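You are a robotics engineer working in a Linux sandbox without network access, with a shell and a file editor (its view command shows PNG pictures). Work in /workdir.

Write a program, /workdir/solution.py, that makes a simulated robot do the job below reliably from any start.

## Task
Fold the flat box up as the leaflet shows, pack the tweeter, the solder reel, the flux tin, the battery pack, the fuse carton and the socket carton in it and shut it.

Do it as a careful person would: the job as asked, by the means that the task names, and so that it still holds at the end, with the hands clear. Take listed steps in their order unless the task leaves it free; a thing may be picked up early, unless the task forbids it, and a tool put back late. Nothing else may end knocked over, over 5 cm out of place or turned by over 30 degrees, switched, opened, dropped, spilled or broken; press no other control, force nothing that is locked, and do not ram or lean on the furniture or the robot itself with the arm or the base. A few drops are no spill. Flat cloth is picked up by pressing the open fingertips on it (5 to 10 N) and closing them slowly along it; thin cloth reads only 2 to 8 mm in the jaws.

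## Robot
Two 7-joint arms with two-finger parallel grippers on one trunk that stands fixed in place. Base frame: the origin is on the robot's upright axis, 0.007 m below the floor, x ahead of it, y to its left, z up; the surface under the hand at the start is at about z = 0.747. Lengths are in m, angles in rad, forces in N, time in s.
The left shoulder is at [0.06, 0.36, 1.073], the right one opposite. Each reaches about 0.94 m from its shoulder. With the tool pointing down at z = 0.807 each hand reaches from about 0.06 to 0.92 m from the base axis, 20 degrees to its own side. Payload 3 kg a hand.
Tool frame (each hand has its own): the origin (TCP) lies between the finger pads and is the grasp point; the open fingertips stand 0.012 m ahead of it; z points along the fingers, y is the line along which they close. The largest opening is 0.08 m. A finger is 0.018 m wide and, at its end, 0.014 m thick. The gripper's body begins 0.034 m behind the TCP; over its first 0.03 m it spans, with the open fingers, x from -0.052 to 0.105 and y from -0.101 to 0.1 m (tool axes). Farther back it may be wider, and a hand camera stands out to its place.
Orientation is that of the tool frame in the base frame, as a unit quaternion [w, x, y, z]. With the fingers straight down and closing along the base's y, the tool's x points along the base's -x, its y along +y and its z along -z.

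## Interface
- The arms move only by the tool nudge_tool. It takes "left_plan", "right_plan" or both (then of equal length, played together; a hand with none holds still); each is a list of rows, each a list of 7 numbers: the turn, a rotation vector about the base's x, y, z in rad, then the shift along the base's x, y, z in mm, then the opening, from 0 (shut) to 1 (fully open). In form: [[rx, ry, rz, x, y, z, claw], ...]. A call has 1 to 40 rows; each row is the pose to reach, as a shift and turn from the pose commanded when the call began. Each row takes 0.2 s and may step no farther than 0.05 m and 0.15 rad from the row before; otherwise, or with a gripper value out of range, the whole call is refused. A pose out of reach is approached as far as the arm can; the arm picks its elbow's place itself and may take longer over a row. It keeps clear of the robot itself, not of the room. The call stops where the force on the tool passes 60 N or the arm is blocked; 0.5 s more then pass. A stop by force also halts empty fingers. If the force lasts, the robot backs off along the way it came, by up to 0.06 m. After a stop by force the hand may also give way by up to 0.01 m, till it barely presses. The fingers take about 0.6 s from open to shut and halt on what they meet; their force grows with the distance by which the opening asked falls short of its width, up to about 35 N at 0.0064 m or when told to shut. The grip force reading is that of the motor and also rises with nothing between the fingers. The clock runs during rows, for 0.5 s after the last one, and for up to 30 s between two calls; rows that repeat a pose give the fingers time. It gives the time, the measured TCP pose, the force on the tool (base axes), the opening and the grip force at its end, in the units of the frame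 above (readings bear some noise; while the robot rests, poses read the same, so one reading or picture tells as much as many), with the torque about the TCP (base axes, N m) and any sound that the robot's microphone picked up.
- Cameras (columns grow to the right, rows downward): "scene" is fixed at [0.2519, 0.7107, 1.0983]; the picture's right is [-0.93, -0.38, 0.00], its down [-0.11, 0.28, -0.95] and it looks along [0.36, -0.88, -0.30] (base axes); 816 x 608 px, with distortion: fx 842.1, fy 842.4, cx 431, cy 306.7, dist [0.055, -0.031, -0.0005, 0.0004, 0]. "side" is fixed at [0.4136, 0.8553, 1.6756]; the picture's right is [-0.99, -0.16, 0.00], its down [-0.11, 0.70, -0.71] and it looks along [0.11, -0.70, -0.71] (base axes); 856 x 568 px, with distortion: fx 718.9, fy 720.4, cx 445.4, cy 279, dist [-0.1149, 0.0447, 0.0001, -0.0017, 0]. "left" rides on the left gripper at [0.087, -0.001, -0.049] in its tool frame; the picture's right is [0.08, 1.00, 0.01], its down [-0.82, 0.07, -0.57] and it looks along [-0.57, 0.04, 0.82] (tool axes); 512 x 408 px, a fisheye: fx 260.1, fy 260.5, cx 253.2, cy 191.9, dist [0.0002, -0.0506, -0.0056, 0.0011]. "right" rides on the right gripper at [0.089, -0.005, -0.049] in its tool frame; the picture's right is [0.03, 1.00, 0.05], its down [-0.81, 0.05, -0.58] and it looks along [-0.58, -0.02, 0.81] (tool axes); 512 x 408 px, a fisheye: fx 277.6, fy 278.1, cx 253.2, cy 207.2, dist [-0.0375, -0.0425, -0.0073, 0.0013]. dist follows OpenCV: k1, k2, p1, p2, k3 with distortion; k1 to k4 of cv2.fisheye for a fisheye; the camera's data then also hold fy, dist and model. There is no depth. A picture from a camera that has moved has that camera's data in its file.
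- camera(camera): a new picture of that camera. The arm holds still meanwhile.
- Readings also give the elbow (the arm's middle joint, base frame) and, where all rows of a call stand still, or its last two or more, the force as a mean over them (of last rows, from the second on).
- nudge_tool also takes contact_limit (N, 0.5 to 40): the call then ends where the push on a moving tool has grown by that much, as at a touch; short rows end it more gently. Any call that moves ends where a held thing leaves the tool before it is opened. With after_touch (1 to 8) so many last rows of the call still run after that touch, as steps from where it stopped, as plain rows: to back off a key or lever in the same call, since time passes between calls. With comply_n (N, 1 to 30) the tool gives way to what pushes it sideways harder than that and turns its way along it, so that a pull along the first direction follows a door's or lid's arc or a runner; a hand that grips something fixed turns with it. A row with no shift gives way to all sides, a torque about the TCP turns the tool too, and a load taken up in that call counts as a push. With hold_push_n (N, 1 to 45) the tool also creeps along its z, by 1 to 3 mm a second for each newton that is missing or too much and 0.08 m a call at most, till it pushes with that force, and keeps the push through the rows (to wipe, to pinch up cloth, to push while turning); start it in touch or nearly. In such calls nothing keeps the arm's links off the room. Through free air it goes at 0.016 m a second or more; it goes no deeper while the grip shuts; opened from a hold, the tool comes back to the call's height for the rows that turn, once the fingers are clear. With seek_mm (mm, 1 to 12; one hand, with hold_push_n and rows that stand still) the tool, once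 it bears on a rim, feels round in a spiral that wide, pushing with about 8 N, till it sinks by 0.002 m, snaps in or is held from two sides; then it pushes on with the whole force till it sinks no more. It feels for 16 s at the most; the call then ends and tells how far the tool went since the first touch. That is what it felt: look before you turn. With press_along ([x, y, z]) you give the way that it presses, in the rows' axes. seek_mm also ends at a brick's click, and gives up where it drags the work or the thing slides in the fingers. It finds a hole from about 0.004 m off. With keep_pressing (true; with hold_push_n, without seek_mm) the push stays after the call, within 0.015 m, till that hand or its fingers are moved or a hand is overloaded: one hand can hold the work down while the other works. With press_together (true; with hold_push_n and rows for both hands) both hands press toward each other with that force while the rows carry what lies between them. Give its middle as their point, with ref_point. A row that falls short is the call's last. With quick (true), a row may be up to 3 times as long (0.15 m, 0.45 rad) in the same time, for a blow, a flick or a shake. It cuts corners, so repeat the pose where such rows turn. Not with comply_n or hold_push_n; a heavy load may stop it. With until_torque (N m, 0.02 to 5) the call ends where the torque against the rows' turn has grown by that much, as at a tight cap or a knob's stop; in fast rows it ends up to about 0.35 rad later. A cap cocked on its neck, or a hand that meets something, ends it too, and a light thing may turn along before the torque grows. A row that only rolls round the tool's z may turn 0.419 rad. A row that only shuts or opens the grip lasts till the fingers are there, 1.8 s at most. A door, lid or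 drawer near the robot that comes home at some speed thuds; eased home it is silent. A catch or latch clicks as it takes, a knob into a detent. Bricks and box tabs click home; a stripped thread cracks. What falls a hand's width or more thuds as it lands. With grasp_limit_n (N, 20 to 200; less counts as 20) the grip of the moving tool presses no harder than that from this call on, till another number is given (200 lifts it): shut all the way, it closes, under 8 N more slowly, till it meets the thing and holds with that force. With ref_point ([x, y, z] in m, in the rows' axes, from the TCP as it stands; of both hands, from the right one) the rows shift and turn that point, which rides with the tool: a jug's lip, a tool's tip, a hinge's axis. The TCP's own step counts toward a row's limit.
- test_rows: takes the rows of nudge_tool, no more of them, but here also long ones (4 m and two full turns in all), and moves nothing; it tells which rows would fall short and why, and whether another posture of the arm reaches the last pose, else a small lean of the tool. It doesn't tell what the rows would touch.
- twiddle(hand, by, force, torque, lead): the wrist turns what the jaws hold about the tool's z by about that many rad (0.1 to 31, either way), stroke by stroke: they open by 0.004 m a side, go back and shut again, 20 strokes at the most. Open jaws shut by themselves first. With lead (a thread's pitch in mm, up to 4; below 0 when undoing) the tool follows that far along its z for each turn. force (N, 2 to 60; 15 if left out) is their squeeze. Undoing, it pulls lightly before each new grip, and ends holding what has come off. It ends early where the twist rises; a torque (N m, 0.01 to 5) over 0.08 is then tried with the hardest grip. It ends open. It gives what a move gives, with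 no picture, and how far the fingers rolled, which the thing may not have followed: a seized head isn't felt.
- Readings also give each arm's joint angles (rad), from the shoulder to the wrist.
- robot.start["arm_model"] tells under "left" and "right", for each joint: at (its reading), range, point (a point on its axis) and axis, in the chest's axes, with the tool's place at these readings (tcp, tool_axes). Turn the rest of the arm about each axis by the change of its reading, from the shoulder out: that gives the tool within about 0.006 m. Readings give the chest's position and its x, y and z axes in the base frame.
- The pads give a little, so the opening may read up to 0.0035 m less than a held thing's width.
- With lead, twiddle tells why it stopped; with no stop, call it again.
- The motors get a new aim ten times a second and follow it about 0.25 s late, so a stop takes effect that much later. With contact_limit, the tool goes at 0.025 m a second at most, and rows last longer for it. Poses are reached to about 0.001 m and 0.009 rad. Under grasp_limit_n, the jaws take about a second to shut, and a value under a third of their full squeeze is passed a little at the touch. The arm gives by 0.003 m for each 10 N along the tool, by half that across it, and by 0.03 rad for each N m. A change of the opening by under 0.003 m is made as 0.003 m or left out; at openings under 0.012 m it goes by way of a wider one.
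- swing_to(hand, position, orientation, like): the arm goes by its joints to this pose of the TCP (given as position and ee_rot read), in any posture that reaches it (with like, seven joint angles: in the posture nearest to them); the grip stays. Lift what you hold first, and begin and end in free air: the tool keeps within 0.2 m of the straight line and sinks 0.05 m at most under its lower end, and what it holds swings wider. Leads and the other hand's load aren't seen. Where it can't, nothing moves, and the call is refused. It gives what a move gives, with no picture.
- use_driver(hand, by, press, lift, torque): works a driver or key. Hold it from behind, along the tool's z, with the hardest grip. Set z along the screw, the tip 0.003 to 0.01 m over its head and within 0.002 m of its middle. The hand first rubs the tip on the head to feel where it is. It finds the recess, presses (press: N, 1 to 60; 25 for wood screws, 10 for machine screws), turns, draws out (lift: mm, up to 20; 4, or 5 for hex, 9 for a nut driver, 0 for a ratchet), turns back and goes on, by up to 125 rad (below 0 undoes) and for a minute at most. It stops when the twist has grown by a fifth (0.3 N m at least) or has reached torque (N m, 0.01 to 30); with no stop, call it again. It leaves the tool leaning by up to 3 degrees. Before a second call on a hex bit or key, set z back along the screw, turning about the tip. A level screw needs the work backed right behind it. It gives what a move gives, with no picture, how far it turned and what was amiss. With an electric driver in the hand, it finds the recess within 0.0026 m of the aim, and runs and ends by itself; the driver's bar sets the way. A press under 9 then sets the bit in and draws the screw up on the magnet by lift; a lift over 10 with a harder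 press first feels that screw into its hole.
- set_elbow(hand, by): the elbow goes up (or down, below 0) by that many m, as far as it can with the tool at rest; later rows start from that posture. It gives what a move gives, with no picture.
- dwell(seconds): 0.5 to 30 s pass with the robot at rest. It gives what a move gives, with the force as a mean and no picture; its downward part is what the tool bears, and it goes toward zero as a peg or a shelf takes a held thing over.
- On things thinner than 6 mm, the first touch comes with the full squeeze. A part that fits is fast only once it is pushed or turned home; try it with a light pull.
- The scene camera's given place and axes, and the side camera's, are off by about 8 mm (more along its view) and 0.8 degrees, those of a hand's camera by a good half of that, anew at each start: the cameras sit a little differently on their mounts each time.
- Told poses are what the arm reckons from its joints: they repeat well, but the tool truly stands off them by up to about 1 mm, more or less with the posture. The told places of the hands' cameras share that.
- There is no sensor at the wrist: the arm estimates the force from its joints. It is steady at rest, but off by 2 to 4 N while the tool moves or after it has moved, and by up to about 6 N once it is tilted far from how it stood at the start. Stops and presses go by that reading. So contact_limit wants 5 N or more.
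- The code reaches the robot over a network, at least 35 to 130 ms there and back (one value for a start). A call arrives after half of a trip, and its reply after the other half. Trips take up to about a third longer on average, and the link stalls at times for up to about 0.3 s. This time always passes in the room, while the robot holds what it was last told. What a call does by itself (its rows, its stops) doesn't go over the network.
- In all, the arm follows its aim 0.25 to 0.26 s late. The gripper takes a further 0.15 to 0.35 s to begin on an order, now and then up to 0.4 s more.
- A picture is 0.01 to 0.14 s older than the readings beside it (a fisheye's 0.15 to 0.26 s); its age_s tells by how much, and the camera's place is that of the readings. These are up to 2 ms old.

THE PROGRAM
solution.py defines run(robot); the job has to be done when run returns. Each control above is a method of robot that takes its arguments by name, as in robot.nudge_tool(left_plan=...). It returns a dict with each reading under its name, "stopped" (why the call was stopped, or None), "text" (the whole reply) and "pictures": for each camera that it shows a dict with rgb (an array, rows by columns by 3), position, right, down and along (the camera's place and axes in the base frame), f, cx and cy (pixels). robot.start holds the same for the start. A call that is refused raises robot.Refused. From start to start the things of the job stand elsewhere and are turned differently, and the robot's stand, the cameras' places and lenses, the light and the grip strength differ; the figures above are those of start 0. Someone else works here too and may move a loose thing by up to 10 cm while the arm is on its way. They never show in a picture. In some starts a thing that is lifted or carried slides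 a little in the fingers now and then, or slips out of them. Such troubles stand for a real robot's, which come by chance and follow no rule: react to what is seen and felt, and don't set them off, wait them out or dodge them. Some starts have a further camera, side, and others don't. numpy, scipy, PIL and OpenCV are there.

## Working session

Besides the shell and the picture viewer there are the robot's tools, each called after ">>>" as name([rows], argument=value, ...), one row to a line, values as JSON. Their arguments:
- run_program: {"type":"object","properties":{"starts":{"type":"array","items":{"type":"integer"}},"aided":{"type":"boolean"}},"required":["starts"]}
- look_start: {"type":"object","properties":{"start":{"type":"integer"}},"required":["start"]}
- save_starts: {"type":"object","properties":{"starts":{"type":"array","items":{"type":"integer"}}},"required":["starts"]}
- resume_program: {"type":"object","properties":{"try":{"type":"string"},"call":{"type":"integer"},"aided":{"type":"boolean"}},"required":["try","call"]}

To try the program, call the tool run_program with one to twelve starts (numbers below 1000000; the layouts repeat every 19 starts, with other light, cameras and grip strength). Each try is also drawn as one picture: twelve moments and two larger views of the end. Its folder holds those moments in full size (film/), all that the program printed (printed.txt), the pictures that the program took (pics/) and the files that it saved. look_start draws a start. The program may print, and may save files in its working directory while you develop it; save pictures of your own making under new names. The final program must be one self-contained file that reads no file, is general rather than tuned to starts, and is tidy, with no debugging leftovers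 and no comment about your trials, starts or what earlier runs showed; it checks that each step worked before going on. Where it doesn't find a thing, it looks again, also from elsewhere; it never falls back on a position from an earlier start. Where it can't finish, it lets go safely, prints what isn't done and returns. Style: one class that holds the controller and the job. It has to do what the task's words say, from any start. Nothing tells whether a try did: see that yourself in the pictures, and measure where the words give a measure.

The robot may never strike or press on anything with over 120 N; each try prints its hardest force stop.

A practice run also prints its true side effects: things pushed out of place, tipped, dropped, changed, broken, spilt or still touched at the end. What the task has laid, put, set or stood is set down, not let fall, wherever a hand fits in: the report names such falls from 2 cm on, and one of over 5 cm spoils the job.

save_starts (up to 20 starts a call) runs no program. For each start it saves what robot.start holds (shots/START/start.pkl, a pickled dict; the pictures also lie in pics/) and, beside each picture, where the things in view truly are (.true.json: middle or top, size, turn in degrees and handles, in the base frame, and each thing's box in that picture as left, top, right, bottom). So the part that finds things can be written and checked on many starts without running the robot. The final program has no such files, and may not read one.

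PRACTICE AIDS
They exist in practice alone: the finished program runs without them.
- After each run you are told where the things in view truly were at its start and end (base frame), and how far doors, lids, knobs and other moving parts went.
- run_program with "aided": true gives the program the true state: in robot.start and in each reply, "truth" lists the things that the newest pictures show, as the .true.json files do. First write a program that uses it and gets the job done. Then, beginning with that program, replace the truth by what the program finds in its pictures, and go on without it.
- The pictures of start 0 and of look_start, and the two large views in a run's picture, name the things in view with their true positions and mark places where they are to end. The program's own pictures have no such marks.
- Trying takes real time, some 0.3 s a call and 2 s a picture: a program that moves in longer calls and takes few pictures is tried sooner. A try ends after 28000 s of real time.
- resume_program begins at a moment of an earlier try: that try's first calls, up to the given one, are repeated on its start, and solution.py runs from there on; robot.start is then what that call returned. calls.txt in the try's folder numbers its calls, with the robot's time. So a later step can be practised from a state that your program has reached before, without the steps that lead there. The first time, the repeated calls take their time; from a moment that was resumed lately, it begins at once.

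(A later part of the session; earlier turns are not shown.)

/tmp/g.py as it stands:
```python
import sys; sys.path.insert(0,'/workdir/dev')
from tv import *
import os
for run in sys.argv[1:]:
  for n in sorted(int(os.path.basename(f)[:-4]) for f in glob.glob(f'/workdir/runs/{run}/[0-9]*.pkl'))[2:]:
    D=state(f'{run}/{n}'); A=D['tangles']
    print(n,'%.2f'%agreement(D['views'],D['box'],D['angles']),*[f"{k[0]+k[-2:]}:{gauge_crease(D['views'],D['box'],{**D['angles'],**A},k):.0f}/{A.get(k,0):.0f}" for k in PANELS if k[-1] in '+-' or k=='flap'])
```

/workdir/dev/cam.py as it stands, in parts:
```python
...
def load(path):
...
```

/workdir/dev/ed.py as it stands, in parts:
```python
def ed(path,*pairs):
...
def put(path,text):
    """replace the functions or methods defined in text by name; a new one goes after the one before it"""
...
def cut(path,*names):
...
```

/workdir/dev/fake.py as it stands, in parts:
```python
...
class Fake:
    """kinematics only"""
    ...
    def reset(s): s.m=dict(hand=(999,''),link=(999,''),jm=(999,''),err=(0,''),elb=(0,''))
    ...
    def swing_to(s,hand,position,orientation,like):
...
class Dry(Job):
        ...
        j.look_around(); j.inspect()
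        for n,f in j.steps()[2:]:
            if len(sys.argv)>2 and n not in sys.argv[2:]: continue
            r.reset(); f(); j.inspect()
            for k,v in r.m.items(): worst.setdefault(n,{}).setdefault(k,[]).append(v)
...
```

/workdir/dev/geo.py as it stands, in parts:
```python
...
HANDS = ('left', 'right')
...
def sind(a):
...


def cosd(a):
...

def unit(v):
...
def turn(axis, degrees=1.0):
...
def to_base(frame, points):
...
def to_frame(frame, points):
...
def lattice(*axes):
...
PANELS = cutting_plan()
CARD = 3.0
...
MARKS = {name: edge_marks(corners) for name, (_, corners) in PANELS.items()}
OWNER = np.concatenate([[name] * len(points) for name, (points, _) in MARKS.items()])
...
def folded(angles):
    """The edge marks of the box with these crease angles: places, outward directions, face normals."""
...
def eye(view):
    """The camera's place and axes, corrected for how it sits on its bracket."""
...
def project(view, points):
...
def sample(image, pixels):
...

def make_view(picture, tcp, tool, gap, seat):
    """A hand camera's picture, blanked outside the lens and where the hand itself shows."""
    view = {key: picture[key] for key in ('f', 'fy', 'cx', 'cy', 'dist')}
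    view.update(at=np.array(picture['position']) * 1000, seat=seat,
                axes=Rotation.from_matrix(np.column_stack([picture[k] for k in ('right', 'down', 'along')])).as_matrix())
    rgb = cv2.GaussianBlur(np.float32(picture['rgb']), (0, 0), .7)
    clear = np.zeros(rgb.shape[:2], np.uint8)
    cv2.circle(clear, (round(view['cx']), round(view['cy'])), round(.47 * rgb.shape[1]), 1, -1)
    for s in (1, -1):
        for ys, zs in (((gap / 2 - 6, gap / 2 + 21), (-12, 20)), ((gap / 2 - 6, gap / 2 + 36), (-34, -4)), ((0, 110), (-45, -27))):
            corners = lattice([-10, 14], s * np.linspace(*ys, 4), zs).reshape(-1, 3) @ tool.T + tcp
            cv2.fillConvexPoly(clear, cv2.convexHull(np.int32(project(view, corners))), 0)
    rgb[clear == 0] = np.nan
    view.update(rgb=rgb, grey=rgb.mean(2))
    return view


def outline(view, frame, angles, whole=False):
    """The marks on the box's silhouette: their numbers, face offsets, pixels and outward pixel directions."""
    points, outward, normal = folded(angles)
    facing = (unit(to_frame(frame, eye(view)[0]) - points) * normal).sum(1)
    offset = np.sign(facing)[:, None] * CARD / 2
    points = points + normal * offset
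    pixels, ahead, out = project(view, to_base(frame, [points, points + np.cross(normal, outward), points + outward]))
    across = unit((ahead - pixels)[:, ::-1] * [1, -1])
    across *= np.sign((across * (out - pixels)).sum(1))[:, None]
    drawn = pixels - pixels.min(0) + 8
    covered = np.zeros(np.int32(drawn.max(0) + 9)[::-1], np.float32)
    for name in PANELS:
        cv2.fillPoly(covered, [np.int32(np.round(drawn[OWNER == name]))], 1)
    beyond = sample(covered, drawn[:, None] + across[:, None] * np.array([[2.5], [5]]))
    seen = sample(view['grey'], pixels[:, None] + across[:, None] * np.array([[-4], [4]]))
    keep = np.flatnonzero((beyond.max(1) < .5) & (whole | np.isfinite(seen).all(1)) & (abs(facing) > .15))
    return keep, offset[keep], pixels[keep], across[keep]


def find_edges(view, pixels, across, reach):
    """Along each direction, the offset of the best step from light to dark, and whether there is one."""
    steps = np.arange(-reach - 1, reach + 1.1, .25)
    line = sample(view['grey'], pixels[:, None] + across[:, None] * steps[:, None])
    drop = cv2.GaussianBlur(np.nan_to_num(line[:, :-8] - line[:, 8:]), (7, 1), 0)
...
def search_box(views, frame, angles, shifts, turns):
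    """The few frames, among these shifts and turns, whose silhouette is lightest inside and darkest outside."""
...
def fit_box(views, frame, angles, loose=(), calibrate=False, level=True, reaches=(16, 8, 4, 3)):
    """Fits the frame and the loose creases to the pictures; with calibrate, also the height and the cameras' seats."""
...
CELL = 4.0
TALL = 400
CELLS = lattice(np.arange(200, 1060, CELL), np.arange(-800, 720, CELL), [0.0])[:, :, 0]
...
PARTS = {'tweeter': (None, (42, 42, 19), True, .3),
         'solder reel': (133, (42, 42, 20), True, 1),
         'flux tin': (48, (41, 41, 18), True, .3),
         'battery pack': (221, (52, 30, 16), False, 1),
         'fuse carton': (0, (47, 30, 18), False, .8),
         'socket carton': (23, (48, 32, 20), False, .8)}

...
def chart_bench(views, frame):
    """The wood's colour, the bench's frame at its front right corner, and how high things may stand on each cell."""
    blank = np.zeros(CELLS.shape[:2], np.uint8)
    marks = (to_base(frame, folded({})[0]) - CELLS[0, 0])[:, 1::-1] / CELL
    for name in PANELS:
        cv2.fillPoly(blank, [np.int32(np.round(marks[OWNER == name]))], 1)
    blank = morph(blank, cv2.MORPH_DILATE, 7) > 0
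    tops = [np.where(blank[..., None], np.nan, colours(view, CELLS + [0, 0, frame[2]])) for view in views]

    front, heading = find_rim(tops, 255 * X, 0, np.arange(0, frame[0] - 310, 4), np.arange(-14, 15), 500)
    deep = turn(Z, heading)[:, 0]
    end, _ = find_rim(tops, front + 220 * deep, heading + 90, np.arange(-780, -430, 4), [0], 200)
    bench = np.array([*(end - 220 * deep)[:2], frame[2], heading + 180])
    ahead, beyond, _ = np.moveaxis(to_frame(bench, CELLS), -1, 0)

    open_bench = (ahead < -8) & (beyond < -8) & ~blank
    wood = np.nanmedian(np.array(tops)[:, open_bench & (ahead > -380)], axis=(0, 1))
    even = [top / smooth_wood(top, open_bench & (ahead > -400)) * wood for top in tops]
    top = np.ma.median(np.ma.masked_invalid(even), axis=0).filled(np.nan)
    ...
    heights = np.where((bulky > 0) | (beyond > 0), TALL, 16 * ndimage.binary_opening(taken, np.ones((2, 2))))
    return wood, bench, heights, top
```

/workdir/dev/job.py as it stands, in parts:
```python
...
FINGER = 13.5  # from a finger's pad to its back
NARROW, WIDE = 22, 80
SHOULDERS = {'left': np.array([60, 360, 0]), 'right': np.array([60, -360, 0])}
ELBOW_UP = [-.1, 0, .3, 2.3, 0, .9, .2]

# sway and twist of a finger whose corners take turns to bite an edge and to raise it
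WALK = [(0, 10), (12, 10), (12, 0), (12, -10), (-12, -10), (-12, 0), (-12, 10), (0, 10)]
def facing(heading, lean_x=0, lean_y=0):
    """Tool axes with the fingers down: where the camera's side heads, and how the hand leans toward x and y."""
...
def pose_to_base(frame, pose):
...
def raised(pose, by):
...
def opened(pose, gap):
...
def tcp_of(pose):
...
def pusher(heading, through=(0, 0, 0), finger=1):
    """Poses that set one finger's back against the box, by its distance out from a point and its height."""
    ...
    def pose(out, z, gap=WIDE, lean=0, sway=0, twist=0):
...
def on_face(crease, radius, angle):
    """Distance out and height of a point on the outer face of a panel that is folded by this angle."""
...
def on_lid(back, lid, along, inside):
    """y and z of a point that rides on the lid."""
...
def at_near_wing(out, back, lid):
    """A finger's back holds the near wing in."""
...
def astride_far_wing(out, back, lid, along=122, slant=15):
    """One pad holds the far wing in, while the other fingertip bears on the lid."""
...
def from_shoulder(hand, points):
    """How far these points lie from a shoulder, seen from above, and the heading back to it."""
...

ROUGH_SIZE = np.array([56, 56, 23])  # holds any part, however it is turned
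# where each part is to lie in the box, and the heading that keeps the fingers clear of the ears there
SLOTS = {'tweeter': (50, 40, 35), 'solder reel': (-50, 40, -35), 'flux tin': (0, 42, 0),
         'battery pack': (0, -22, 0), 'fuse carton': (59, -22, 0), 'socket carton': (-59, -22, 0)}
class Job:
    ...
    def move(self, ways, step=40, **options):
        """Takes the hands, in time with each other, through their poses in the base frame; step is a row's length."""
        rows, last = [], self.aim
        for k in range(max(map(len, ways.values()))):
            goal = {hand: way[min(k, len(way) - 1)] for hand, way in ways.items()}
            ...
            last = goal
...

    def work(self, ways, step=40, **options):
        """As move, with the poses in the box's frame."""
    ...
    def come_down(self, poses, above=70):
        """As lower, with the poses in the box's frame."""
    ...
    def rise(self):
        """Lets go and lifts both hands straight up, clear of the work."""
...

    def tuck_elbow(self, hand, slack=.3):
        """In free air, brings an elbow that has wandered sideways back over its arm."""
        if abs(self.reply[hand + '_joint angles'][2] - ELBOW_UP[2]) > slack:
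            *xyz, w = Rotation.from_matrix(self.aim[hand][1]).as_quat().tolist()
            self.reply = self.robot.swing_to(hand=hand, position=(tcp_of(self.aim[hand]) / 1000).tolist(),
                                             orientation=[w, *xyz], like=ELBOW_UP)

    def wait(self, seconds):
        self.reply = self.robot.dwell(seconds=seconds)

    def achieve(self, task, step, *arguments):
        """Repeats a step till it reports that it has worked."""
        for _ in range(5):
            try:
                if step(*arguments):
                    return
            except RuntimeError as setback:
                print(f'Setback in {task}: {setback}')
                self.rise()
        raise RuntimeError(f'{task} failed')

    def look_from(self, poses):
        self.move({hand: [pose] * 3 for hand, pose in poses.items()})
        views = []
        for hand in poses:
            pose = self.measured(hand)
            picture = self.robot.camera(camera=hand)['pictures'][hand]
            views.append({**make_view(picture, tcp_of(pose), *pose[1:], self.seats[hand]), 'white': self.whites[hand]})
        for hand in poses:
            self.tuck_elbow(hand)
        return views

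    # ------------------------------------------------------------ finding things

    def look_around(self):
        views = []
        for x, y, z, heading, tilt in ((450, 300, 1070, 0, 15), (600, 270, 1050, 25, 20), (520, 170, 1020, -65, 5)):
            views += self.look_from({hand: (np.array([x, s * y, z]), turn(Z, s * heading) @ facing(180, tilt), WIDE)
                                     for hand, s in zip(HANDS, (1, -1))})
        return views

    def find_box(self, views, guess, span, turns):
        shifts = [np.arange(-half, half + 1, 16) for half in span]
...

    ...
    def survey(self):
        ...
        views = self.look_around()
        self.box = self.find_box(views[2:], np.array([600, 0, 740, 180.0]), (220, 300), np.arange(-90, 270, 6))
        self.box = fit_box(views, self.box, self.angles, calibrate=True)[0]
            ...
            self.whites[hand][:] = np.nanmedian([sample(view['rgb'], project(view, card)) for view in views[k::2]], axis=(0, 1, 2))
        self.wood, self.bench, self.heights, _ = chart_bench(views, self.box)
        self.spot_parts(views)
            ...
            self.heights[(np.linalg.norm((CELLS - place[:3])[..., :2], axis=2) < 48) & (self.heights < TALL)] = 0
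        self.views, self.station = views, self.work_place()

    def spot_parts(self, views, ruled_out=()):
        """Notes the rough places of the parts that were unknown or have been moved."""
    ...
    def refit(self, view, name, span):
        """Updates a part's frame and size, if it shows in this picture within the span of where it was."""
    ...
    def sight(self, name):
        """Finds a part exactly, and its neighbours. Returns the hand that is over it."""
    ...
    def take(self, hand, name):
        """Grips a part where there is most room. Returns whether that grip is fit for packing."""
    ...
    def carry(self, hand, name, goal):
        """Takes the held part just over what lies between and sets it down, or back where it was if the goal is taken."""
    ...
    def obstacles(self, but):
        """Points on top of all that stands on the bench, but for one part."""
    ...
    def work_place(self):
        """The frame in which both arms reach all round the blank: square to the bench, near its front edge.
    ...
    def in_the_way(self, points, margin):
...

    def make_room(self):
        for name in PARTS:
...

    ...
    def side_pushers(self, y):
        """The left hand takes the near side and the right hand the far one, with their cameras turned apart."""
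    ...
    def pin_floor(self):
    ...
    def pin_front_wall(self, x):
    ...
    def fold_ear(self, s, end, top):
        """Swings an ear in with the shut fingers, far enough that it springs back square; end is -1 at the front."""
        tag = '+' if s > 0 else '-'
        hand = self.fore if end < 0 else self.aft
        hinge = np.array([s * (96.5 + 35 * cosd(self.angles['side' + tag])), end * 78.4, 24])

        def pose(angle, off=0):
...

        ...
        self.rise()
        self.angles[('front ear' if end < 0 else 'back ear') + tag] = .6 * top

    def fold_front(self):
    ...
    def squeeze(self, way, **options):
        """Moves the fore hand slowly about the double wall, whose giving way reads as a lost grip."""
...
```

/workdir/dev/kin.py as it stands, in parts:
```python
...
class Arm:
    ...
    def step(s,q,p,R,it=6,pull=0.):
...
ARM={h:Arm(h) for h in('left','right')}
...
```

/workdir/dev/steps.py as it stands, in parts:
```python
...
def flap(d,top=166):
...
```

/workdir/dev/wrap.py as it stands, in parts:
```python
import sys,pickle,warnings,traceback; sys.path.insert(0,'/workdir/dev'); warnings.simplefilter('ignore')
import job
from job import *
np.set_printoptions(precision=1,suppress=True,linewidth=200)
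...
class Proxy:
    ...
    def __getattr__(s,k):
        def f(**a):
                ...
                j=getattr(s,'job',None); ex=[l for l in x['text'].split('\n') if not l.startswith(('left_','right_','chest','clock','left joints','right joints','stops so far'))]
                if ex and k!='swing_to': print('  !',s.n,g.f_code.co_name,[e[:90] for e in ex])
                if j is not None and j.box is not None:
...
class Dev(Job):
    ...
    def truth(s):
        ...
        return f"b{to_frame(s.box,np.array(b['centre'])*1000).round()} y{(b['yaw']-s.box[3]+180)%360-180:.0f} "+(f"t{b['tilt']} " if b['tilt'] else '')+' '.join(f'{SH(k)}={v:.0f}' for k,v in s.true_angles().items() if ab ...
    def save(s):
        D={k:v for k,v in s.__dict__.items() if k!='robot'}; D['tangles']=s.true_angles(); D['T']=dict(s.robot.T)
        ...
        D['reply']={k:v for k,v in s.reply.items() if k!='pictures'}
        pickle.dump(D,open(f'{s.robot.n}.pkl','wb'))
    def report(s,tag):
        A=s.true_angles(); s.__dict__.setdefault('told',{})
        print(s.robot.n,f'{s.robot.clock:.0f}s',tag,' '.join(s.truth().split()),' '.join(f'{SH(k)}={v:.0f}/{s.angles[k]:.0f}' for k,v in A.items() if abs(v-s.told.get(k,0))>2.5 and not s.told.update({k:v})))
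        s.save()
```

```bash
cd /workdir/dev; python - <<'E'
from ed import *
put('geo.py','''
def make_view(picture, tcp, tool, gap, seat):
    """A hand camera's picture, blanked outside the lens and where the hand itself shows."""
    view = {key: picture[key] for key in ('f', 'fy', 'cx', 'cy', 'dist')}
    view.update(at=np.array(picture['position']) * 1000, seat=seat,
                axes=Rotation.from_matrix(np.column_stack([picture[k] for k in ('right', 'down', 'along')])).as_matrix())
    rgb = cv2.GaussianBlur(np.float32(picture['rgb']), (0, 0), .7)
    clear = np.zeros(rgb.shape[:2], np.uint8)
    cv2.circle(clear, (round(view['cx']), round(view['cy'])), round(.47 * rgb.shape[1]), 1, -1)
    for s in (1, -1):
        for ys, zs in (((gap / 2 - 6, gap / 2 + 21), (-12, 20)), ((gap / 2 - 6, gap / 2 + 36), (-34, -4)), ((0, 110), (-45, -27))):
            corners = lattice([-10, 14], s * np.linspace(*ys, 4), zs).reshape(-1, 3) @ tool.T + tcp
            cv2.fillConvexPoly(clear, cv2.convexHull(np.int32(project(view, corners))), 0)
    rgb[clear == 0] = np.nan
    view.update(rgb=rgb, grey=rgb.mean(2))
    return view


def show_marks(view, frame, points, outward, normal):
    """For marks on the card's visible face: how squarely it is seen, pixels, outward pixel directions, pixels per mm."""
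    squareness = (unit(to_frame(frame, eye(view)[0]) - points) * normal).sum(1)
    points = points + normal * np.sign(squareness)[:, None] * CARD / 2
    pixels, ahead, out = project(view, to_base(frame, [points, points + np.cross(normal, outward), points + outward]))
    across = unit((ahead - pixels)[:, ::-1] * [1, -1])
    across *= np.sign((across * (out - pixels)).sum(1))[:, None]
    return squareness, pixels, across, np.linalg.norm(ahead - pixels, axis=1)


def outline(view, frame, angles, whole=False):
    """The marks on the box's silhouette: their numbers, face offsets, pixels and outward pixel directions."""
    squareness, pixels, across, _ = show_marks(view, frame, *folded(angles))
    drawn = pixels - pixels.min(0) + 8
    covered = np.zeros(np.int32(drawn.max(0) + 9)[::-1], np.float32)
    for name in PANELS:
        cv2.fillPoly(covered, [np.int32(np.round(drawn[OWNER == name]))], 1)
    beyond = sample(covered, drawn[:, None] + across[:, None] * np.array([[2.5], [5]]))
    seen = sample(view['grey'], pixels[:, None] + across[:, None] * np.array([[-4], [4]]))
    keep = np.flatnonzero((beyond.max(1) < .5) & (whole | np.isfinite(seen).all(1)) & (abs(squareness) > .15))
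    return keep, np.sign(squareness[keep, None]) * CARD / 2, pixels[keep], across[keep]


def gauge_crease(views, frame, angles, name):
    """The angle at which a panel's outer edges show best, be it against the bench or against more card."""
    edge = np.cumsum(np.r_[0, abs(np.diff(MARKS[name][1], axis=0)).sum(1) > .01])

    def contrast(view, angle):
        _, pixels, across, scale = show_marks(view, frame, *folded({**angles, name: angle})[:, OWNER == name])
        inside, outside = np.log(sample(view['grey'], pixels + np.multiply.outer([-3, 3], across)) + 4)
        return abs(np.bincount(edge, scale * np.nan_to_num(np.tanh((inside - outside) / .25)))[1:-1]).sum()

    trials = np.arange(-20, 111, 2.0)
    return trials[ndimage.gaussian_filter1d([sum(contrast(view, angle) for view in views) for angle in trials], 1).argmax()]
''')
E
time python /tmp/g.py 053_start18
```

```text
54 1.00 fap:0/-0 se+:-2/-0 fr+:2/0 br+:0/0 wg+:8/-0 se-:-4/0 fr-:0/0 br-:4/0 wg-:14/0
75 0.96 fap:8/-0 se+:48/50 fr+:-2/0 br+:4/0 wg+:10/-0 se-:8/1 fr-:0/0 br-:4/0 wg-:2/0
96 0.94 fap:2/-0 se+:42/49 fr+:-2/0 br+:6/0 wg+:8/-0 se-:34/51 fr-:-6/0 br-:-2/0 wg-:12/0
108 0.91 fap:2/-0 se+:82/84 fr+:-10/-8 br+:-2/-8 wg+:6/-0 se-:80/83 fr-:-10/-6 br-:-6/-6 wg-:12/0
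124 0.83 fap:4/-0 se+:78/82 fr+:84/78 br+:-4/-8 wg+:8/-0 se-:78/83 fr-:-8/-6 br-:-6/-6 wg-:14/0
140 0.80 fap:2/-0 se+:78/82 fr+:78/78 br+:-2/-8 wg+:6/-0 se-:76/81 fr-:94/76 br-:-6/-6 wg-:8/0
172 0.71 fap:2/-0 se+:80/88 fr+:4/82 br+:-8/-8 wg+:6/-0 se-:80/88 fr-:8/82 br-:-10/-6 wg-:6/0
188 0.70 fap:2/0 se+:76/84 fr+:16/81 br+:92/92 wg+:8/-0 se-:88/89 fr-:10/81 br-:-8/-6 wg-:12/0
204 0.69 fap:0/0 se+:78/91 fr+:0/80 br+:84/92 wg+:6/-0 se-:82/84 fr-:22/80 br-:0/93 wg-:16/0
227 0.68 fap:14/0 se+:80/91 fr+:0/80 br+:84/92 wg+:14/-0 se-:80/91 fr-:110/80 br-:0/93 wg-:14/1
246 0.67 fap:6/0 se+:98/84 fr+:-2/80 br+:88/92 wg+:48/60 se-:78/84 fr-:6/80 br-:0/93 wg-:8/1
265 0.66 fap:6/0 se+:78/84 fr+:12/80 br+:88/92 wg+:46/60 se-:80/84 fr-:12/80 br-:2/93 wg-:60/61
real	0m6.855s
user	0m6.944s
sys	0m0.070s
```

```bash
cd /workdir/dev; python - <<'E'
import glob,json,collections,numpy as np
S=collections.defaultdict(set)
for f in glob.glob('/workdir/shots/*/pics/*.true.json'):
    for t in json.load(open(f))['things']:
        if t['name'] in('tweeter','solder reel','flux tin','battery pack','fuse carton','socket carton'): S[t['name']].add(tuple(t['size'])+(t.get('tilt',0),))
for k,v in S.items(): a=np.array(list(v)); print(k,a.min(0),a.max(0))
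from ed import *
cut('job.py','make_room','steps')
put('job.py','''
    def tuck_elbow(self, hand, slack=.3):
        """In free air, brings an elbow that has wandered sideways back over its arm, and away from the wall."""
        _, tool, _ = pose = self.aim[hand]
        s = 1 if hand == 'right' else -1
        x, y, _ = tcp_of(pose) - 200 * tool[:, 2] - SHOULDERS[hand]
        bearing, roll = s * np.arctan2(y, x), s * np.arctan2(tool[1, 0] * x - tool[0, 0] * y, -tool[0, 0] * x - tool[1, 0] * y)
        for _ in range(2):
            like = np.array(self.reply[hand + '_joint angles'])
            if abs(like[2] - min(bearing - .1, 0)) > slack:
                like[::2] = max(bearing, .1), min(bearing - .1, 0), 0, roll
                *xyz, w = Rotation.from_matrix(tool).as_quat().tolist()
                self.reply = self.robot.swing_to(hand=hand, position=(tcp_of(pose) / 1000).tolist(),
                                                 orientation=[w, *xyz], like=like.tolist())

    def achieve(self, task, step, *arguments):
        """Repeats a step, which looks before it acts, till it finds that nothing is left for it to do."""
        for _ in range(8):
            try:
                if step(*arguments):
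                    return
            except RuntimeError as setback:
                print(f'Setback in {task}: {setback}')
                self.rise()
        raise RuntimeError(f'{task} failed')

    def inspect(self, creases=(), shapes=({},)):
        """Looks at the box from both ends: where it is, which of these shapes it has, how far these creases are bent."""
        self.views = views = self.views or self.look_from(
            {self.fore: pose_to_base(self.box, ((0, -140, 220), facing(-90), WIDE)),
             self.aft: pose_to_base(self.box, ((0, 240, 230), facing(90), WIDE))})
        frame = self.box
        for lost in (False, True):
            fits = []
            for angles in [{**self.angles, **shape} for shape in shapes]:
                if lost:
                    frame = find_box(views, self.box, angles, (128, 128), np.arange(-48, 49, 6))
                fits.append(fit_box(views, frame, angles, ['lid'] if angles['lid'] else []))
            found, angles = max(fits, key=lambda fit: agreement(views, *fit))
            for name in creases:
                angles[name] = gauge_crease(views, found, angles, name)
            if agreement(views, found, angles) > .6:
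                self.box, self.angles = fit_box(views, found, angles, reaches=(6, 3))
                return
        raise RuntimeError('the box is not to be seen as it should be')

    def set_aside(self, hand, name):
        """Sets the held part down on the nearest bare wood that is out of the way and leaves room to grip it."""
        taken = np.zeros(self.heights.shape, bool)
        cells = np.int32(np.round((self.obstacles(name) - CELLS[0, 0])[:, :2] / CELL))
        taken[tuple(np.clip(cells, 0, np.array(taken.shape) - 1).T)] = True
        reach, home = from_shoulder(hand, CELLS)
        spare = np.min([CELL * ndimage.distance_transform_edt(~taken) - 62,
                        CELL * ndimage.distance_transform_edt(self.heights < TALL) - 130,
                        -to_frame(self.bench, CELLS)[..., 0] - 55, 760 - reach, reach - 300], axis=0)
        tip, tool, _ = self.aim[hand]
        cost = np.linalg.norm((CELLS - tip)[..., :2], axis=2) - 30 * np.minimum(spare, 0) + 1e4 * self.in_the_way(CELLS, 44)
        best = np.unravel_index(cost.argmin(), cost.shape)
        pitch = np.degrees(np.arcsin(tool[2, 0]))
        self.carry(hand, name, (CELLS[best] + tip[2] * Z, turn(Z, home[best]) @ facing(0, -pitch), 0))

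    def make_room(self):
        for name in PARTS:
            self.achieve(f'moving the {name} aside', self.clear_away, name)

    def slide_box(self):
        """Pushes the box to its station between a finger at each end, canted so that they ride up on the bench."""
        self.inspect()
        if (abs(self.box - self.station) < [8, 15, 9, 3]).all():
            return True
        self.make_room()
        self.inspect()

        def beside(off, z):
            return {hand: pusher(0, finger=s)(end + off, z, NARROW, lean=4, sway=-10)
                    for hand, s, end in ((self.fore, -1, 83 if self.angles['front'] else 177), (self.aft, 1, 319))}

        self.come_down(beside(8, 5))
        self.work({hand: [beside(8, 1)[hand], beside(-2.5, 1)[hand]] for hand in HANDS}, 4)
        frames = np.linspace(self.box, self.station, 21)
        self.move({hand: [pose_to_base(frame, pose) for frame in frames] for hand, pose in beside(-2.5, 1).items()}, 10)
        self.box = frames[-1]
        self.work({hand: [beside(6, 2)[hand], beside(6, 90)[hand]] for hand in HANDS})

    def pin(self, hand, pose):
        """Holds the box down, with fingertips that touch it in this pose."""
        self.come_down({hand: raised(pose, 5)}, 60)
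        self.work({hand: [raised(pose, -10)]}, 4)

    def crease(self, least, fold, *arguments):
        """Makes a fold, unless its creases are seen to stay at the least angles that it is meant to give them."""
        self.inspect(least)
        if all(self.angles[name] >= angle for name, angle in least.items()):
            return True
        fold(*arguments)

    def raise_edge(self, hand, pose, crease, length, top=48):
        """Walks a flat panel's edge up the back of a finger, swings the panel up by it, and spreads the jaws."""
        edge = crease + length
        self.come_down({hand: pose(edge + 8, 4, NARROW)})
        self.work({hand: [pose(edge + 8, -1, NARROW, 4), pose(edge - 6, -1, NARROW, 4), pose(edge - 6, 2, NARROW)]}, 4)
        self.work({hand: [pose(edge - bite + abs(twist) / 10, 2, NARROW, sway=sway, twist=twist)
                          for bite in (6, 7.5) for sway, twist in WALK]})
        arc = [pose(crease + length * cosd(angle) - 7.5, max(2, length * sind(angle) - 6 - length / 45), NARROW)
               for angle in (0, 14, *range(20, top, 10), top)]
        self.work({hand: arc + [opened(arc[-1], WIDE)]}, max(3, length / 14))

    def set_sides(self):
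        """Bends both side walls far over, so that they spring back upright."""
        push = self.side_pushers(0)
        start = {hand: pose(138, 26, NARROW) for hand, pose in push.items()}
        self.come_down(start, 70)
        self.work({hand: [pose(120, 30, NARROW), pose(88, 32)] for hand, pose in push.items()}, 5)
        arcs = {hand: [pose(*on_face(96.5, 36, angle), lean=-6) for angle in np.linspace(105, 156, 5)] for hand, pose in push.items()}
        self.work(arcs, 5)
        self.wait(4)
        self.work({hand: arc[::-1] + [raised(start[hand], z) for z in (8, 8, 8, 70)] for hand, arc in arcs.items()}, 12)

    def fold_front(self):
        """Raises the front wall, rolls the inner wall over the ears and presses its tabs home."""
        self.inspect(shapes=({}, LATCHED))
        if self.angles['front']:
            return True
        push = pusher(0, finger=-1)
        self.pin_floor()
        self.raise_edge(self.fore, push, 81.5, 95.5, 68)
        self.work({self.fore: [push(out, z, lean=lean) for out, z, lean in (
            (79, 86, 0), (62, 84, 0), (52, 75, 0), (51, 66, -4), (46, 57, -8), (42, 50, -10), (36, 48, -10))]}, 6)
        self.work({self.aft: [((0, 70, 20), facing(90, 0, 14), WIDE), ((0, 200, 100), facing(90), WIDE)]}, 15)
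        for out, z, lean, sway in ((49.5, 36, -5, 0), (49, 22, 0, 0), (55, 16, 0, -6), (63.5, 13, 0, -12), (70, 12, 0, -15)):
            self.squeeze([push(out - FINGER, z, 84.5 - out, lean, sway)])
        grip = np.array([0, -78, 12]), facing(0, -15), 0
        self.heard = ''
        self.squeeze([grip] * 4, grasp_limit_n=20)
        for depth in (5, 9, 12, 14, 16, 18, 20):
            if self.heard.count('click') < 2:
                self.squeeze([raised(grip, -depth)])
        self.squeeze([raised(grip, -2)])
        self.squeeze([opened(grip, WIDE), raised(opened(grip, WIDE), 25)], grasp_limit_n=200)
        self.rise()

    def fold_back(self):
        """Raises the back wall by the lid, and lays the lid out again for its wings and flap."""
        self.inspect(shapes=({}, LAID_OUT))
        if self.angles['back']:
            return True
        corner, middle = pusher(0, -112 * X), pusher(0, -45 * X)

        def by_wing(out, z, gap=WIDE, lean=0, sway=0, twist=0):
            return corner(out, z, gap, lean, sway + 6 * min(z / 110, 1), twist - 17 * max(1 - z / 130, 0))

        self.pin_front_wall(0)
        self.raise_edge(self.aft, by_wing, 81.5, 186.5)
        self.work({self.aft: [by_wing(77.5 + 185 * cosd(angle), 187 * sind(angle) - 10) for angle in (65, 75, 85)]}, 12)
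        over = [corner(*on_lid(back, lid, along, -CARD / 2), lean=lean, sway=6) for back, lid, along, lean in (
            (45, 15, 140, 0), (60, 28, 128, 0), (68, 32, 122, 0), (76, 34, 115, -5), (84, 36, 115, -10), (90, 41, 115, -10))]
        self.work({self.aft: over[2:]}, 10)
        down = [middle(radius * cosd(angle) - 25.5, CARD + radius * sind(angle)) for angle, radius in (
            (80, 212), (65, 208), (50, 200), (35, 192), (20, 190), (8, 190), (2, 190))]
        self.work({self.aft: over[-2::-1] + [corner(200, 260), middle(10, 255)] + down}, 20)
        self.work({self.aft: [middle(164.5, 1)]}, 4)
        self.wait(4)
        self.work({self.aft: down[-2:2:-1]}, 20)
        self.rise()

    def fold_flap(self):
        """Bends the lid's flap far over, so that it springs back square."""
        push, hold = pusher(0, -35 * X), (np.array([-35, 150, CARD + 2]), facing(-90, 0, -12), WIDE)
        self.work({self.aft: [push(327, 120, NARROW)]})
        self.tuck_elbow(self.aft)
        self.pin(self.fore, hold)
        self.raise_edge(self.aft, push, 279.6, 39.4)
        arc = [push(*on_face(279.6, 31, angle)) for angle in (70, 90, 110, 125, 140, 150)]
        self.work({self.aft: arc[3:]}, 4)
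        self.work({self.fore: [raised(hold, 20), ((-35, 130, 90), *hold[1:]), ((0, -40, 90), *hold[1:])]}, 15)
        self.work({self.aft: [push(*on_face(279.6, 31, 164))]}, 3)
        self.wait(4)
        self.work({self.aft: arc[::-1] + [push(305, 80)]}, 8)

    # ------------------------------------------------------------ packing and shutting

    def stowed(self, name):
        """Whether a part was last seen on the box's floor, clear of the other parts and of the slots yet to be filled."""
        places = {part: to_frame(self.box, place[:3])[:2] for part, (place, _) in self.parts.items()}
        inside = {part: place for part, place in places.items() if (abs(place) < [85, 66]).all()}
        return name in inside and all(np.linalg.norm(inside[name] - inside.get(other, SLOTS[other][:2])) > (33 if other in inside else 43)
                                      for other in PARTS if other != name)

    def stow(self, name):
        hand = self.sight(name)
        if self.stowed(name):
            return True
        if self.take(hand, name):
            x, y, heading = SLOTS[name]
            z = self.aim[hand][0][2] - self.box[2] + CARD
            self.carry(hand, name, pose_to_base(self.box, ((x, y, z), facing(heading), 0)))
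        else:
            self.set_aside(hand, name)

    def pack(self):
        """Packs the parts that are not seen in the box."""
        view = self.close_up(self.fore, self.box)
        missing = [name for name in PARTS if not (self.stowed(name) and self.refit(view, name, 55) and self.stowed(name))]
        for name in missing:
            self.inspect()
            self.achieve(f'packing the {name}', self.stow, name)
        return not missing

    def raise_lid(self):
        """Swings the lid up by its end, till it leans over the box."""
        tip, tool, _ = astride_far_wing(122, 90, 0)
        self.come_down({self.aft: (np.array([tip[0], 304, 6]), tool, WIDE)}, 110)
        self.pin_front_wall(-30)
        self.work({self.aft: [((tip[0], 79.5 + 198 * cosd(angle), max(199 * sind(angle) - 12, 6)), tool, WIDE)
                              for angle in (0, 8, 15, 25, 35, 50, 65, 80)]}, 10)
        self.work({self.aft: [astride_far_wing(122, *bend) for bend in ((62, 28, 138), (72, 32, 128), (80, 38), (86, 41))]}, 10)
        self.wait(2)
        self.work({self.aft: [astride_far_wing(122, 76, 36), astride_far_wing(122, 68, 32)]}, 20)

    def shut(self):
        """Lowers the lid with both wings held in, and presses it home."""
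        def both(out, *bends):
            return {self.fore: [at_near_wing(out, *bend) for bend in bends], self.aft: [astride_far_wing(out, *bend) for bend in bends]}

        self.inspect(shapes=({}, SHUT))
        if self.angles['back'] > 80:
            return True
        self.raise_lid()
        self.work({self.fore: [((-30, -78, 70), facing(-90, 0, -14), WIDE), ((160, -100, 120), facing(-100, 15), WIDE),
                               at_near_wing(150, 68, 32)]})
        self.work(both(122, (68, 32)))
        self.work(both(85, (68, 32)), 4)
        self.work(both(85, (72, 48), (76, 60), (80, 72), (82, 80), (85, 82)), 8)
        self.work(both(100, (85, 82)), 6)
        self.work({self.fore: [at_near_wing(150, 80, 70)], self.aft: [astride_far_wing(100, 85, 82, slant=0)]})
        home = astride_far_wing(100, 90, 90, slant=0)
        self.work({self.aft: [home, raised(home, -4)]}, 3)
        self.wait(4)
        self.rise()

    # ------------------------------------------------------------ the job

    def steps(self):
        return [('finding the box', self.survey),
                ('moving the box within reach', self.slide_box),
                ('folding the near side', self.crease, {'side+': 28}, self.fold_side, 1, 0, 96.5, 45.5),
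                ('folding the far side', self.crease, {'side-': 28}, self.fold_side, -1, 0, 96.5, 45.5),
                ('setting the sides upright', self.crease, {'side+': 70, 'side-': 70}, self.set_sides),
                ('folding the near front ear', self.crease, {'front ear+': 60}, self.fold_ear, 1, -1, 138),
                ('folding the far front ear', self.crease, {'front ear-': 60}, self.fold_ear, -1, -1, 138),
                ('locking the front wall', self.fold_front),
                ('folding the near back ear', self.crease, {'back ear+': 75}, self.fold_ear, 1, 1, 157),
                ('folding the far back ear', self.crease, {'back ear-': 75}, self.fold_ear, -1, 1, 157),
                ('folding the back wall', self.fold_back),
                ('folding the near wing', self.crease, {'wing+': 35}, self.fold_side, 1, 214, 92, 38),
                ('folding the far wing', self.crease, {'wing-': 35}, self.fold_side, -1, 214, 92, 38),
                ('folding the flap', self.crease, {'flap': 75}, self.fold_flap),
                ('packing the parts', self.pack),
                ('shutting the lid', self.shut)]
''')
ed('job.py',"ELBOW_UP = [-.1, 0, .3, 2.3, 0, .9, .2]\n","",
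"        self.angles[('front ear' if end < 0 else 'back ear') + tag] = .6 * top\n","",
"        tag = '+' if s > 0 else '-'\n","",
"s * (96.5 + 35 * cosd(self.angles['side' + tag]))","s * (98.5 - 1.5 * end)",
"        rows, last = [], self.aim\n","        rows, last, self.views = [], self.aim, []\n",
"self.find_box(views[2:], np.array([600, 0, 740, 180.0]), (220","find_box(views[2:], np.array([600, 0, 740, 180.0]), self.angles, (220",
"        self.views, self.station = views, self.work_place()\n","        self.views, self.station = views, self.work_place()\n        return True\n",
"self.heights, _ = chart_bench","self.heights = chart_bench",
"ROUGH_SIZE = ","""LATCHED = {'front': 90, 'top': 80, 'inner': 100, 'side+': 89, 'side-': 89, 'front ear+': 90, 'front ear-': 90}
LAID_OUT = {'back': 3, 'lid': 5}
SHUT = dict.fromkeys(('back', 'lid', 'flap', 'wing+', 'wing-'), 90)

ROUGH_SIZE = """)
cut('job.py','find_box')
ed('geo.py',"return wood, bench, heights, top","return wood, bench, heights")
put('geo.py','''
def agreement(views, frame, angles):
    """The share of the box's silhouette that lies on an edge in the pictures."""
    hits = []
    for view in views:
        keep, _, pixels, across = outline(view, frame, angles)
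        if len(keep):
            hits += list(find_edges(view, pixels, across, 2)[1])
    return sum(hits) / max(len(hits), 40)


def find_box(views, guess, angles, span, turns):
    """The box's frame, within these spans and turns of a guess."""
    shifts = [np.arange(-half, half + 1, 16) for half in span]
    frames = [fit_box(views, frame, angles, reaches=(20, 10, 6))[0] for frame in search_box(views, guess, angles, shifts, turns)]
    return max(frames, key=lambda frame: agreement(views, frame, angles))
''')
ed('fake.py',"import job\njob.fit_box=lambda v,f,a,*k,**kw:(f,a)","import job\njob.fit_box=lambda v,f,a,*k,**kw:(f,a); job.agreement=lambda *a:1; job.gauge_crease=lambda *a:0",
"for n,f in j.steps()[2:]:","for n,f,*a in j.steps()[2:]:\n            if 'pack' in n: continue","r.reset(); f(); j.inspect()","r.reset(); f(*a); j.inspect()","n not in sys.argv[2:]","not any(w in n for w in sys.argv[2:])")
ed('wrap.py',"    def report(s,tag):","""    def go(s,first=0,last=99):
        for k,(task,*a) in list(enumerate(s.steps()))[first:last]:
            try: s.achieve(task,*a)
            finally: s.report(f'#{k}')
    def inspect(s,*a,**k):
        new=not s.views
        try: super().inspect(*a,**k)
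        finally:
            if new and s.views: s.save()
    def close_up(s,hand,place):
        v=super().close_up(hand,place); s.views=[v]; s.save('c'); s.views=[]; return v
    def report(s,tag):""","def save(s):","def save(s,pre=''):","open(f'{s.robot.n}.pkl'","open(f'{pre}{s.robot.n}.pkl'",
"print(s.robot.n,f'{s.robot.clock:.0f}s',tag,' '.join(s.truth().split()),","print(s.robot.n,f'{s.robot.clock:.0f}s',tag,'%.2f'%agreement(s.views,s.box,s.angles),' '.join(s.truth().split()),",
"not s.told.update({k:v})))","not s.told.update({k:v})),file=open('rep.txt','a'))",
"if ex and k!='swing_to': print('  !',s.n,g.f_code.co_name,[e[:90] for e in ex])","if ex and k!='swing_to': print('  !',s.n,g.f_code.co_name,[e[:90] for e in ex],file=open('rep.txt','a'))")
E
time python fake.py "[(490,70,180),(430,40,175),(580,10,187),(490,-110,0),(560,-110,-5)]"
```

```text
tweeter [0.039 0.039 0.02  0.   ] [0.045 0.045 0.023 0.   ]
solder reel [0.04  0.04  0.019 0.   ] [0.045 0.045 0.021 0.   ]
flux tin [0.038 0.038 0.017 0.   ] [0.044 0.044 0.019 0.   ]
battery pack [0.048 0.028 0.015 0.   ] [0.056 0.032 0.017 0.   ]
fuse carton [0.043 0.028 0.017 0.   ] [0.05  0.032 0.019 0.   ]
socket carton [0.045 0.03  0.019 0.   ] [0.052 0.035 0.022 0.   ]
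(490, 70, 180) t 509 swings 11
(430, 40, 175) t 500 swings 8
(580, 10, 187) t 647 swings 57
(490, -110, 0) t 509 swings 11
(560, -110, -5) t 533 swings 19
folding the near side hand=[36, 36, 36, 36, 36]@raise_edge:494 link=[49, 52, 24, 23, 28]@raise_edge:494 jm=[9, 4, 27, 29, 37]@fold_side:506
folding the far side hand=[36, 36, 41, 36, 36]@raise_edge:494 link=[54, 61, 20, 55, 48]@raise_edge:490 jm=[11, 6, 5, 29, 39]@fold_side:514 err=[0, 0, -182, 0, 0]@look_from:41 elb=[-343, -391, -326, -363, -343]@look_from:41
setting the sides upright link=[87, 90, -34, 70, 56]@set_sides:523 jm=[17, 12, 2, 29, 39]@lower:189 err=[0, 0, -183, 0, 0]@look_from:41 elb=[-343, -392, -311, -364, -343]@look_from:41
folding the near front ear link=[33, 7, 104, 30, 46]@fold_ear:548 jm=[9, 3, 10, 6, 16]@lower:187 err=[0, 0, -200, 0, 0]@look_from:41 elb=[-344, -401, -313, -379, -343]@look_from:41
folding the far front ear link=[44, 38, 49, 80, 80]@fold_ear:548 jm=[31, 19, 10, 29, 39]@look_from:41 err=[0, 0, -198, 0, 0]@look_from:41 elb=[-344, -410, -312, -353, -342]@look_from:41
locking the front wall jm=[22, 17, 10, 21, 29]@look_from:41 err=[0, 0, -270, 0, 0]@pin:476 elb=[-349, -402, -312, -369, -343]@look_from:41
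folding the near back ear link=[21, 20, 39, 85, 86]@fold_ear:548 jm=[22, 9, 10, 26, 37]@lower:187 err=[0, 0, -316, 0, 0]@lower:189 elb=[-353, -431, -310, -355, -343]@look_from:41
folding the far back ear jm=[27, 19, 10, 24, 35]@look_from:41 err=[0, 0, -184, 0, 0]@look_from:41
folding the back wall link=[31, 16, 88, 54, 54]@fold_back:603 jm=[29, 19, 2, 27, 37]@lower:189 err=[0, 0, -200, 0, 0]@fold_back:604 elb=[-349, -429, -348, -361, -342]@look_from:41
folding the near wing hand=[27, 27, 185, 27, 27]@raise_edge:494 link=[21, 14, -48, 45, 53]@fold_side:514 jm=[26, 19, 10, 6, 18]@fold_side:506 err=[0, 0, -218, 0, 0]@look_from:41
folding the far wing hand=[27, 27, 93, 27, 13]@raise_edge:490 link=[52, 44, -48, 36, 37]@raise_edge:490 jm=[27, 19, 8, 8, 2]@raise_edge:490 err=[0, 0, -182, 0, -229]@look_from:41 elb=[-338, -386, -346, -365, -342]@look_from:41
folding the flap hand=[40, 40, 65, 40, 1]@fold_flap:617 link=[37, 37, 89, 37, 18]@raise_edge:490 jm=[27, 13, 10, 28, 2]@look_from:41 err=[0, 0, -287, 0, -241]@fold_flap:612 elb=[-342, -391, -370, -365, -344]@look_from:41
shutting the lid hand=[32, 32, 58, 32, -53]@shut:672 link=[16, 3, 36, -22, -93]@rise:197 jm=[1, 0, 4, 0, 2]@shut:672 err=[0, 0, -181, 0, -415]@shut:678 elb=[-347, -421, -337, -439, -344]@look_from:41
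real	0m11.085s
user	0m11.070s
sys	0m0.093s
```

```bash
cd /workdir/dev; cat > tr.py <<'E'
import sys; sys.path.insert(0,'/workdir/dev')
from fake import *
from kin import clear
box=eval(sys.argv[1]); r=Fake(); j=Dry(r); j.box=np.array([box[0],box[1],740,box[2]],float); j.fore,j.aft=HANDS if cosd(box[2])<0 else HANDS[::-1]
j.look_around(); j.inspect()
def spy(k):
    o=getattr(r,k)
    def f(**a):
        r.reset(); x=o(**a); g=sys._getframe(1)
        while g.f_code.co_name in('move','work'): g=g.f_back
        if g.f_code.co_name!='lower': print(f'{g.f_code.co_name}:{g.f_lineno}',*[np.degrees(r.q[h]).round().astype(int).tolist() for h in H],*[v[0] for v in r.m.values()])
        return x
    setattr(r,k,f)
spy('nudge_tool'); spy('swing_to')
for n,f,*a in j.steps():
    if any(w in n for w in sys.argv[2:]): f(*a); j.inspect()
E
python tr.py "(580,10,187)" "near side" "far side"; python -c "
from kin import *; print(np.degrees(ARM['left'].rng).round().T,np.degrees(ARM['right'].rng).round().T)"
```

```text
look_from:41 [23, 7, 0, 126, 0, 48, -60] [18, 9, -5, 121, 1, 50, -84] 318 256 48 0 -326
fold_side:506 [31, 13, 12, 147, 17, 13, -57] [23, 53, 3, 74, 9, 51, -78] 148 168 27 0 -315
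tuck_elbow:212 [30, 13, 13, 147, 16, 13, -56] [23, 53, 3, 74, 9, 51, -78] 999 999 999 0 0
tuck_elbow:212 [30, 13, 13, 147, 16, 13, -56] [23, 53, 3, 74, 9, 51, -78] 999 999 999 0 0
pin:476 [30, 13, 13, 147, 16, 13, -56] [28, 56, 3, 84, 10, 34, -75] 93 78 27 0 -214
raise_edge:489 [44, 31, 1, 131, -2, 18, -36] [28, 56, 3, 84, 10, 34, -75] 41 51 43 0 -213
raise_edge:490 [41, 31, 3, 132, -6, 17, -44] [28, 56, 3, 84, 10, 34, -75] 43 24 34 0 -213
raise_edge:494 [42, 28, 2, 130, -2, 21, -37] [28, 56, 3, 84, 10, 34, -75] 36 32 42 0 -213
fold_side:513 [43, 27, 2, 132, -2, 21, -36] [28, 56, 3, 84, 10, 34, -75] 41 35 42 0 -213
fold_side:514 [29, 13, 14, 147, 15, 13, -56] [23, 53, 3, 74, 9, 51, -78] 43 41 27 0 -239
look_from:41 [21, 7, 2, 126, 0, 48, -60] [18, 9, -5, 121, 1, 50, -84] 148 173 28 0 -326
look_from:41 [21, 7, 2, 126, 0, 48, -60] [18, 9, -5, 121, 1, 50, -84] 318 256 48 0 -326
fold_side:506 [29, 15, 13, 145, 15, 14, -57] [23, 57, 2, 67, 9, 54, -78] 148 163 29 0 -314
tuck_elbow:212 [29, 15, 12, 145, 15, 14, -57] [23, 57, 2, 67, 9, 54, -78] 999 999 999 0 0
tuck_elbow:212 [29, 15, 12, 145, 15, 14, -57] [23, 57, 2, 67, 9, 54, -78] 999 999 999 0 0
pin:476 [30, 36, 10, 127, 13, 13, -57] [23, 57, 2, 67, 9, 54, -78] 93 124 42 0 -237
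raise_edge:489 [30, 36, 10, 127, 13, 13, -57] [31, 71, -3, 51, 3, 58, -68] 41 55 27 0 -195
raise_edge:490 [30, 36, 10, 127, 13, 13, -57] [30, 90, 0, 16, 0, 75, -57] 41 20 6 -34 -221
raise_edge:494 [30, 36, 10, 127, 13, 13, -57] [24, 90, 39, 16, -40, 80, -62] 56 48 9 -26 -203
fold_side:513 [30, 36, 10, 127, 13, 13, -57] [23, 90, 43, 16, -44, 80, -62] 59 69 9 -22 -183
fold_side:514 [29, 15, 13, 145, 15, 14, -57] [14, 94, 98, 16, -89, 88, -68] 60 69 5 -34 -205
look_from:41 [22, 7, 1, 126, 0, 48, -60] [6, 81, 125, 16, -120, 128, -73] 176 147 7 -182 -258
tuck_elbow:212 [22, 7, 1, 126, 0, 48, -60] [24, 78, -98, 16, 92, 124, -91] 999 999 999 0 0
tuck_elbow:212 [22, 7, 1, 126, 0, 48, -60] [24, 77, -94, 16, 87, 124, -91] 999 999 999 0 0
[[-164.  -99. -164.    6. -164.  -33. -209.]
 [ 164.   99.  164.  174.  164.  179.  119.]] [[-164.  -99. -164.    6. -164.  -33. -209.]
 [ 164.   99.  164.  174.  164.  179.  119.]]
```

```bash
cd /workdir/dev; python tr.py "(490,70,180)" shut; python tr.py "(490,-110,0)" shut; grep -m3 box ../runs/047*/printed.txt | cut -c1-200; grep -n "fold_ear:548" /dev/null; sed -n '548p;603p;672p' job.py
```

```text
look_from:41 [23, -7, -4, 143, -1, 44, -70] [25, -6, -1, 140, 0, 46, -66] 318 247 31 0 -341
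pin:476 [21, 24, 4, 136, 38, 18, -102] [18, 32, -3, 129, 5, 20, -95] 326 255 37 0 -293
raise_lid:657 [21, 24, 4, 136, 38, 18, -102] [33, 19, -1, 114, 1, 47, -74] 176 95 38 0 -289
raise_lid:659 [21, 24, 4, 136, 38, 18, -102] [37, 36, 1, 92, 4, 60, -66] 69 13 38 0 -261
raise_lid:661 [21, 24, 4, 136, 38, 18, -102] [34, 25, 0, 108, 1, 50, -71] 86 23 38 0 -243
shut:672 [32, -4, 19, 159, -72, 12, 11] [34, 25, 0, 108, 1, 50, -71] 123 72 1 0 -243
shut:674 [30, -2, 17, 156, -73, 11, 8] [34, 25, 0, 108, 1, 50, -71] 101 134 18 0 -243
shut:675 [28, 2, 15, 152, -74, 10, 4] [36, 20, 0, 115, 1, 47, -69] 32 86 18 0 -250
shut:676 [18, 17, 15, 149, -137, 14, 58] [39, 45, 3, 88, 8, 59, -57] 32 89 20 0 -245
shut:677 [19, 16, 16, 151, -137, 15, 59] [39, 47, 3, 85, 8, 60, -57] 51 101 23 0 -179
shut:678 [24, 5, 17, 159, -125, 13, 54] [45, 39, -2, 99, 2, 42, -49] 81 122 15 0 -178
shut:680 [24, 5, 17, 159, -125, 13, 54] [45, 43, -2, 97, 2, 40, -48] 91 106 15 0 -175
rise:197 [23, -6, 16, 164, -106, 7, 34] [46, 36, -3, 98, 2, 46, -48] 91 106 10 0 -182
look_from:41 [46, -8, -27, 143, -5, 44, -67] [34, -6, -10, 140, -2, 46, -65] 55 104 4 0 -346
tuck_elbow:212 [19, -7, 0, 143, 0, 44, -71] [34, -6, -10, 140, -2, 46, -65] 999 999 999 0 0
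look_from:41 [27, -3, 1, 137, 0, 47, -62] [21, -9, -7, 145, -2, 44, -74] 318 264 29 0 -359
pin:476 [20, 33, -1, 126, 2, 21, -89] [21, 23, 1, 138, 42, 19, -109] 326 250 36 0 -292
raise_lid:657 [34, 22, 1, 109, -1, 49, -70] [21, 23, 1, 138, 42, 19, -109] 179 141 36 0 -290
raise_lid:659 [38, 41, 3, 84, 2, 63, -63] [21, 23, 1, 138, 42, 19, -109] 70 54 36 0 -290
raise_lid:661 [35, 29, 2, 102, 0, 52, -68] [21, 23, 1, 138, 42, 19, -109] 89 67 36 0 -290
shut:672 [35, 29, 2, 102, 0, 52, -68] [74, -10, -28, 163, -83, 15, 14] 123 68 0 0 -436
shut:674 [35, 29, 2, 102, 0, 52, -68] [72, -6, -31, 160, -83, 12, 11] 101 47 14 0 -340
shut:675 [37, 24, 3, 109, 0, 49, -66] [70, -2, -33, 156, -81, 8, 6] 32 7 14 0 -338
shut:676 [40, 50, 5, 80, 7, 62, -53] [47, 16, -13, 149, -161, 9, 86] 32 -20 3 0 -322
shut:677 [40, 52, 4, 75, 6, 64, -54] [49, 15, -13, 151, -159, 10, 85] 51 39 4 0 -254
shut:678 [46, 43, -1, 91, 1, 45, -45] [59, 3, -21, 161, -139, 10, 66] 81 16 13 0 -295
shut:680 [46, 48, -1, 89, 1, 43, -45] [59, 3, -21, 161, -139, 10, 66] 91 10 13 0 -295
rise:197 [46, 41, -1, 90, 1, 49, -45] [54, -10, -23, 168, -114, 9, 34] 91 1 6 0 -360
look_from:41 [35, -3, -7, 137, -1, 47, -61] [66, -15, -52, 145, -17, 46, -63] 55 42 2 0 -438
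tuck_elbow:212 [35, -3, -7, 137, -1, 47, -61] [14, -9, 0, 145, 0, 44, -76] 999 999 999 0 0
cycle t=321 B[ 0.4 367.8 0.9] e[ 0.4 2.3 -1.1] f[-1.6 4.6 -0.9] g79.4 box[ 0. -1. 13.] y180 t7 BW=5 FLAP=10 LBE=94 LID=3 LW=53 RBE=95 RS=89 RW=50
90 t=326 B[ 0.9 327.1 32. ] e[ 0.9 1. -1.4] f[-1.7 2.5 -4. ] g79.6 box[ 0. -1. 13.] y180 t7 FLAP=102
top t=334 B[ -0.5 302.9 12.7] e[-0.5 -0.8 1.2] f[ 0.3 -3.1 3.6] g80.0 box[-0.9 -3. 14. ] y180 t8 FLAP=159 FW=89 IW=99 LS=89 RFE=90 WT=80
        self.work({hand: [pose(angle) for angle in np.linspace(0, top, 11)]}, 12)
        self.work({self.aft: over[-2::-1] + [corner(200, 260), middle(10, 255)] + down}, 20)
        self.work({self.fore: [((-30, -78, 70), facing(-90, 0, -14), WIDE), ((160, -100, 120), facing(-100, 15), WIDE),
```

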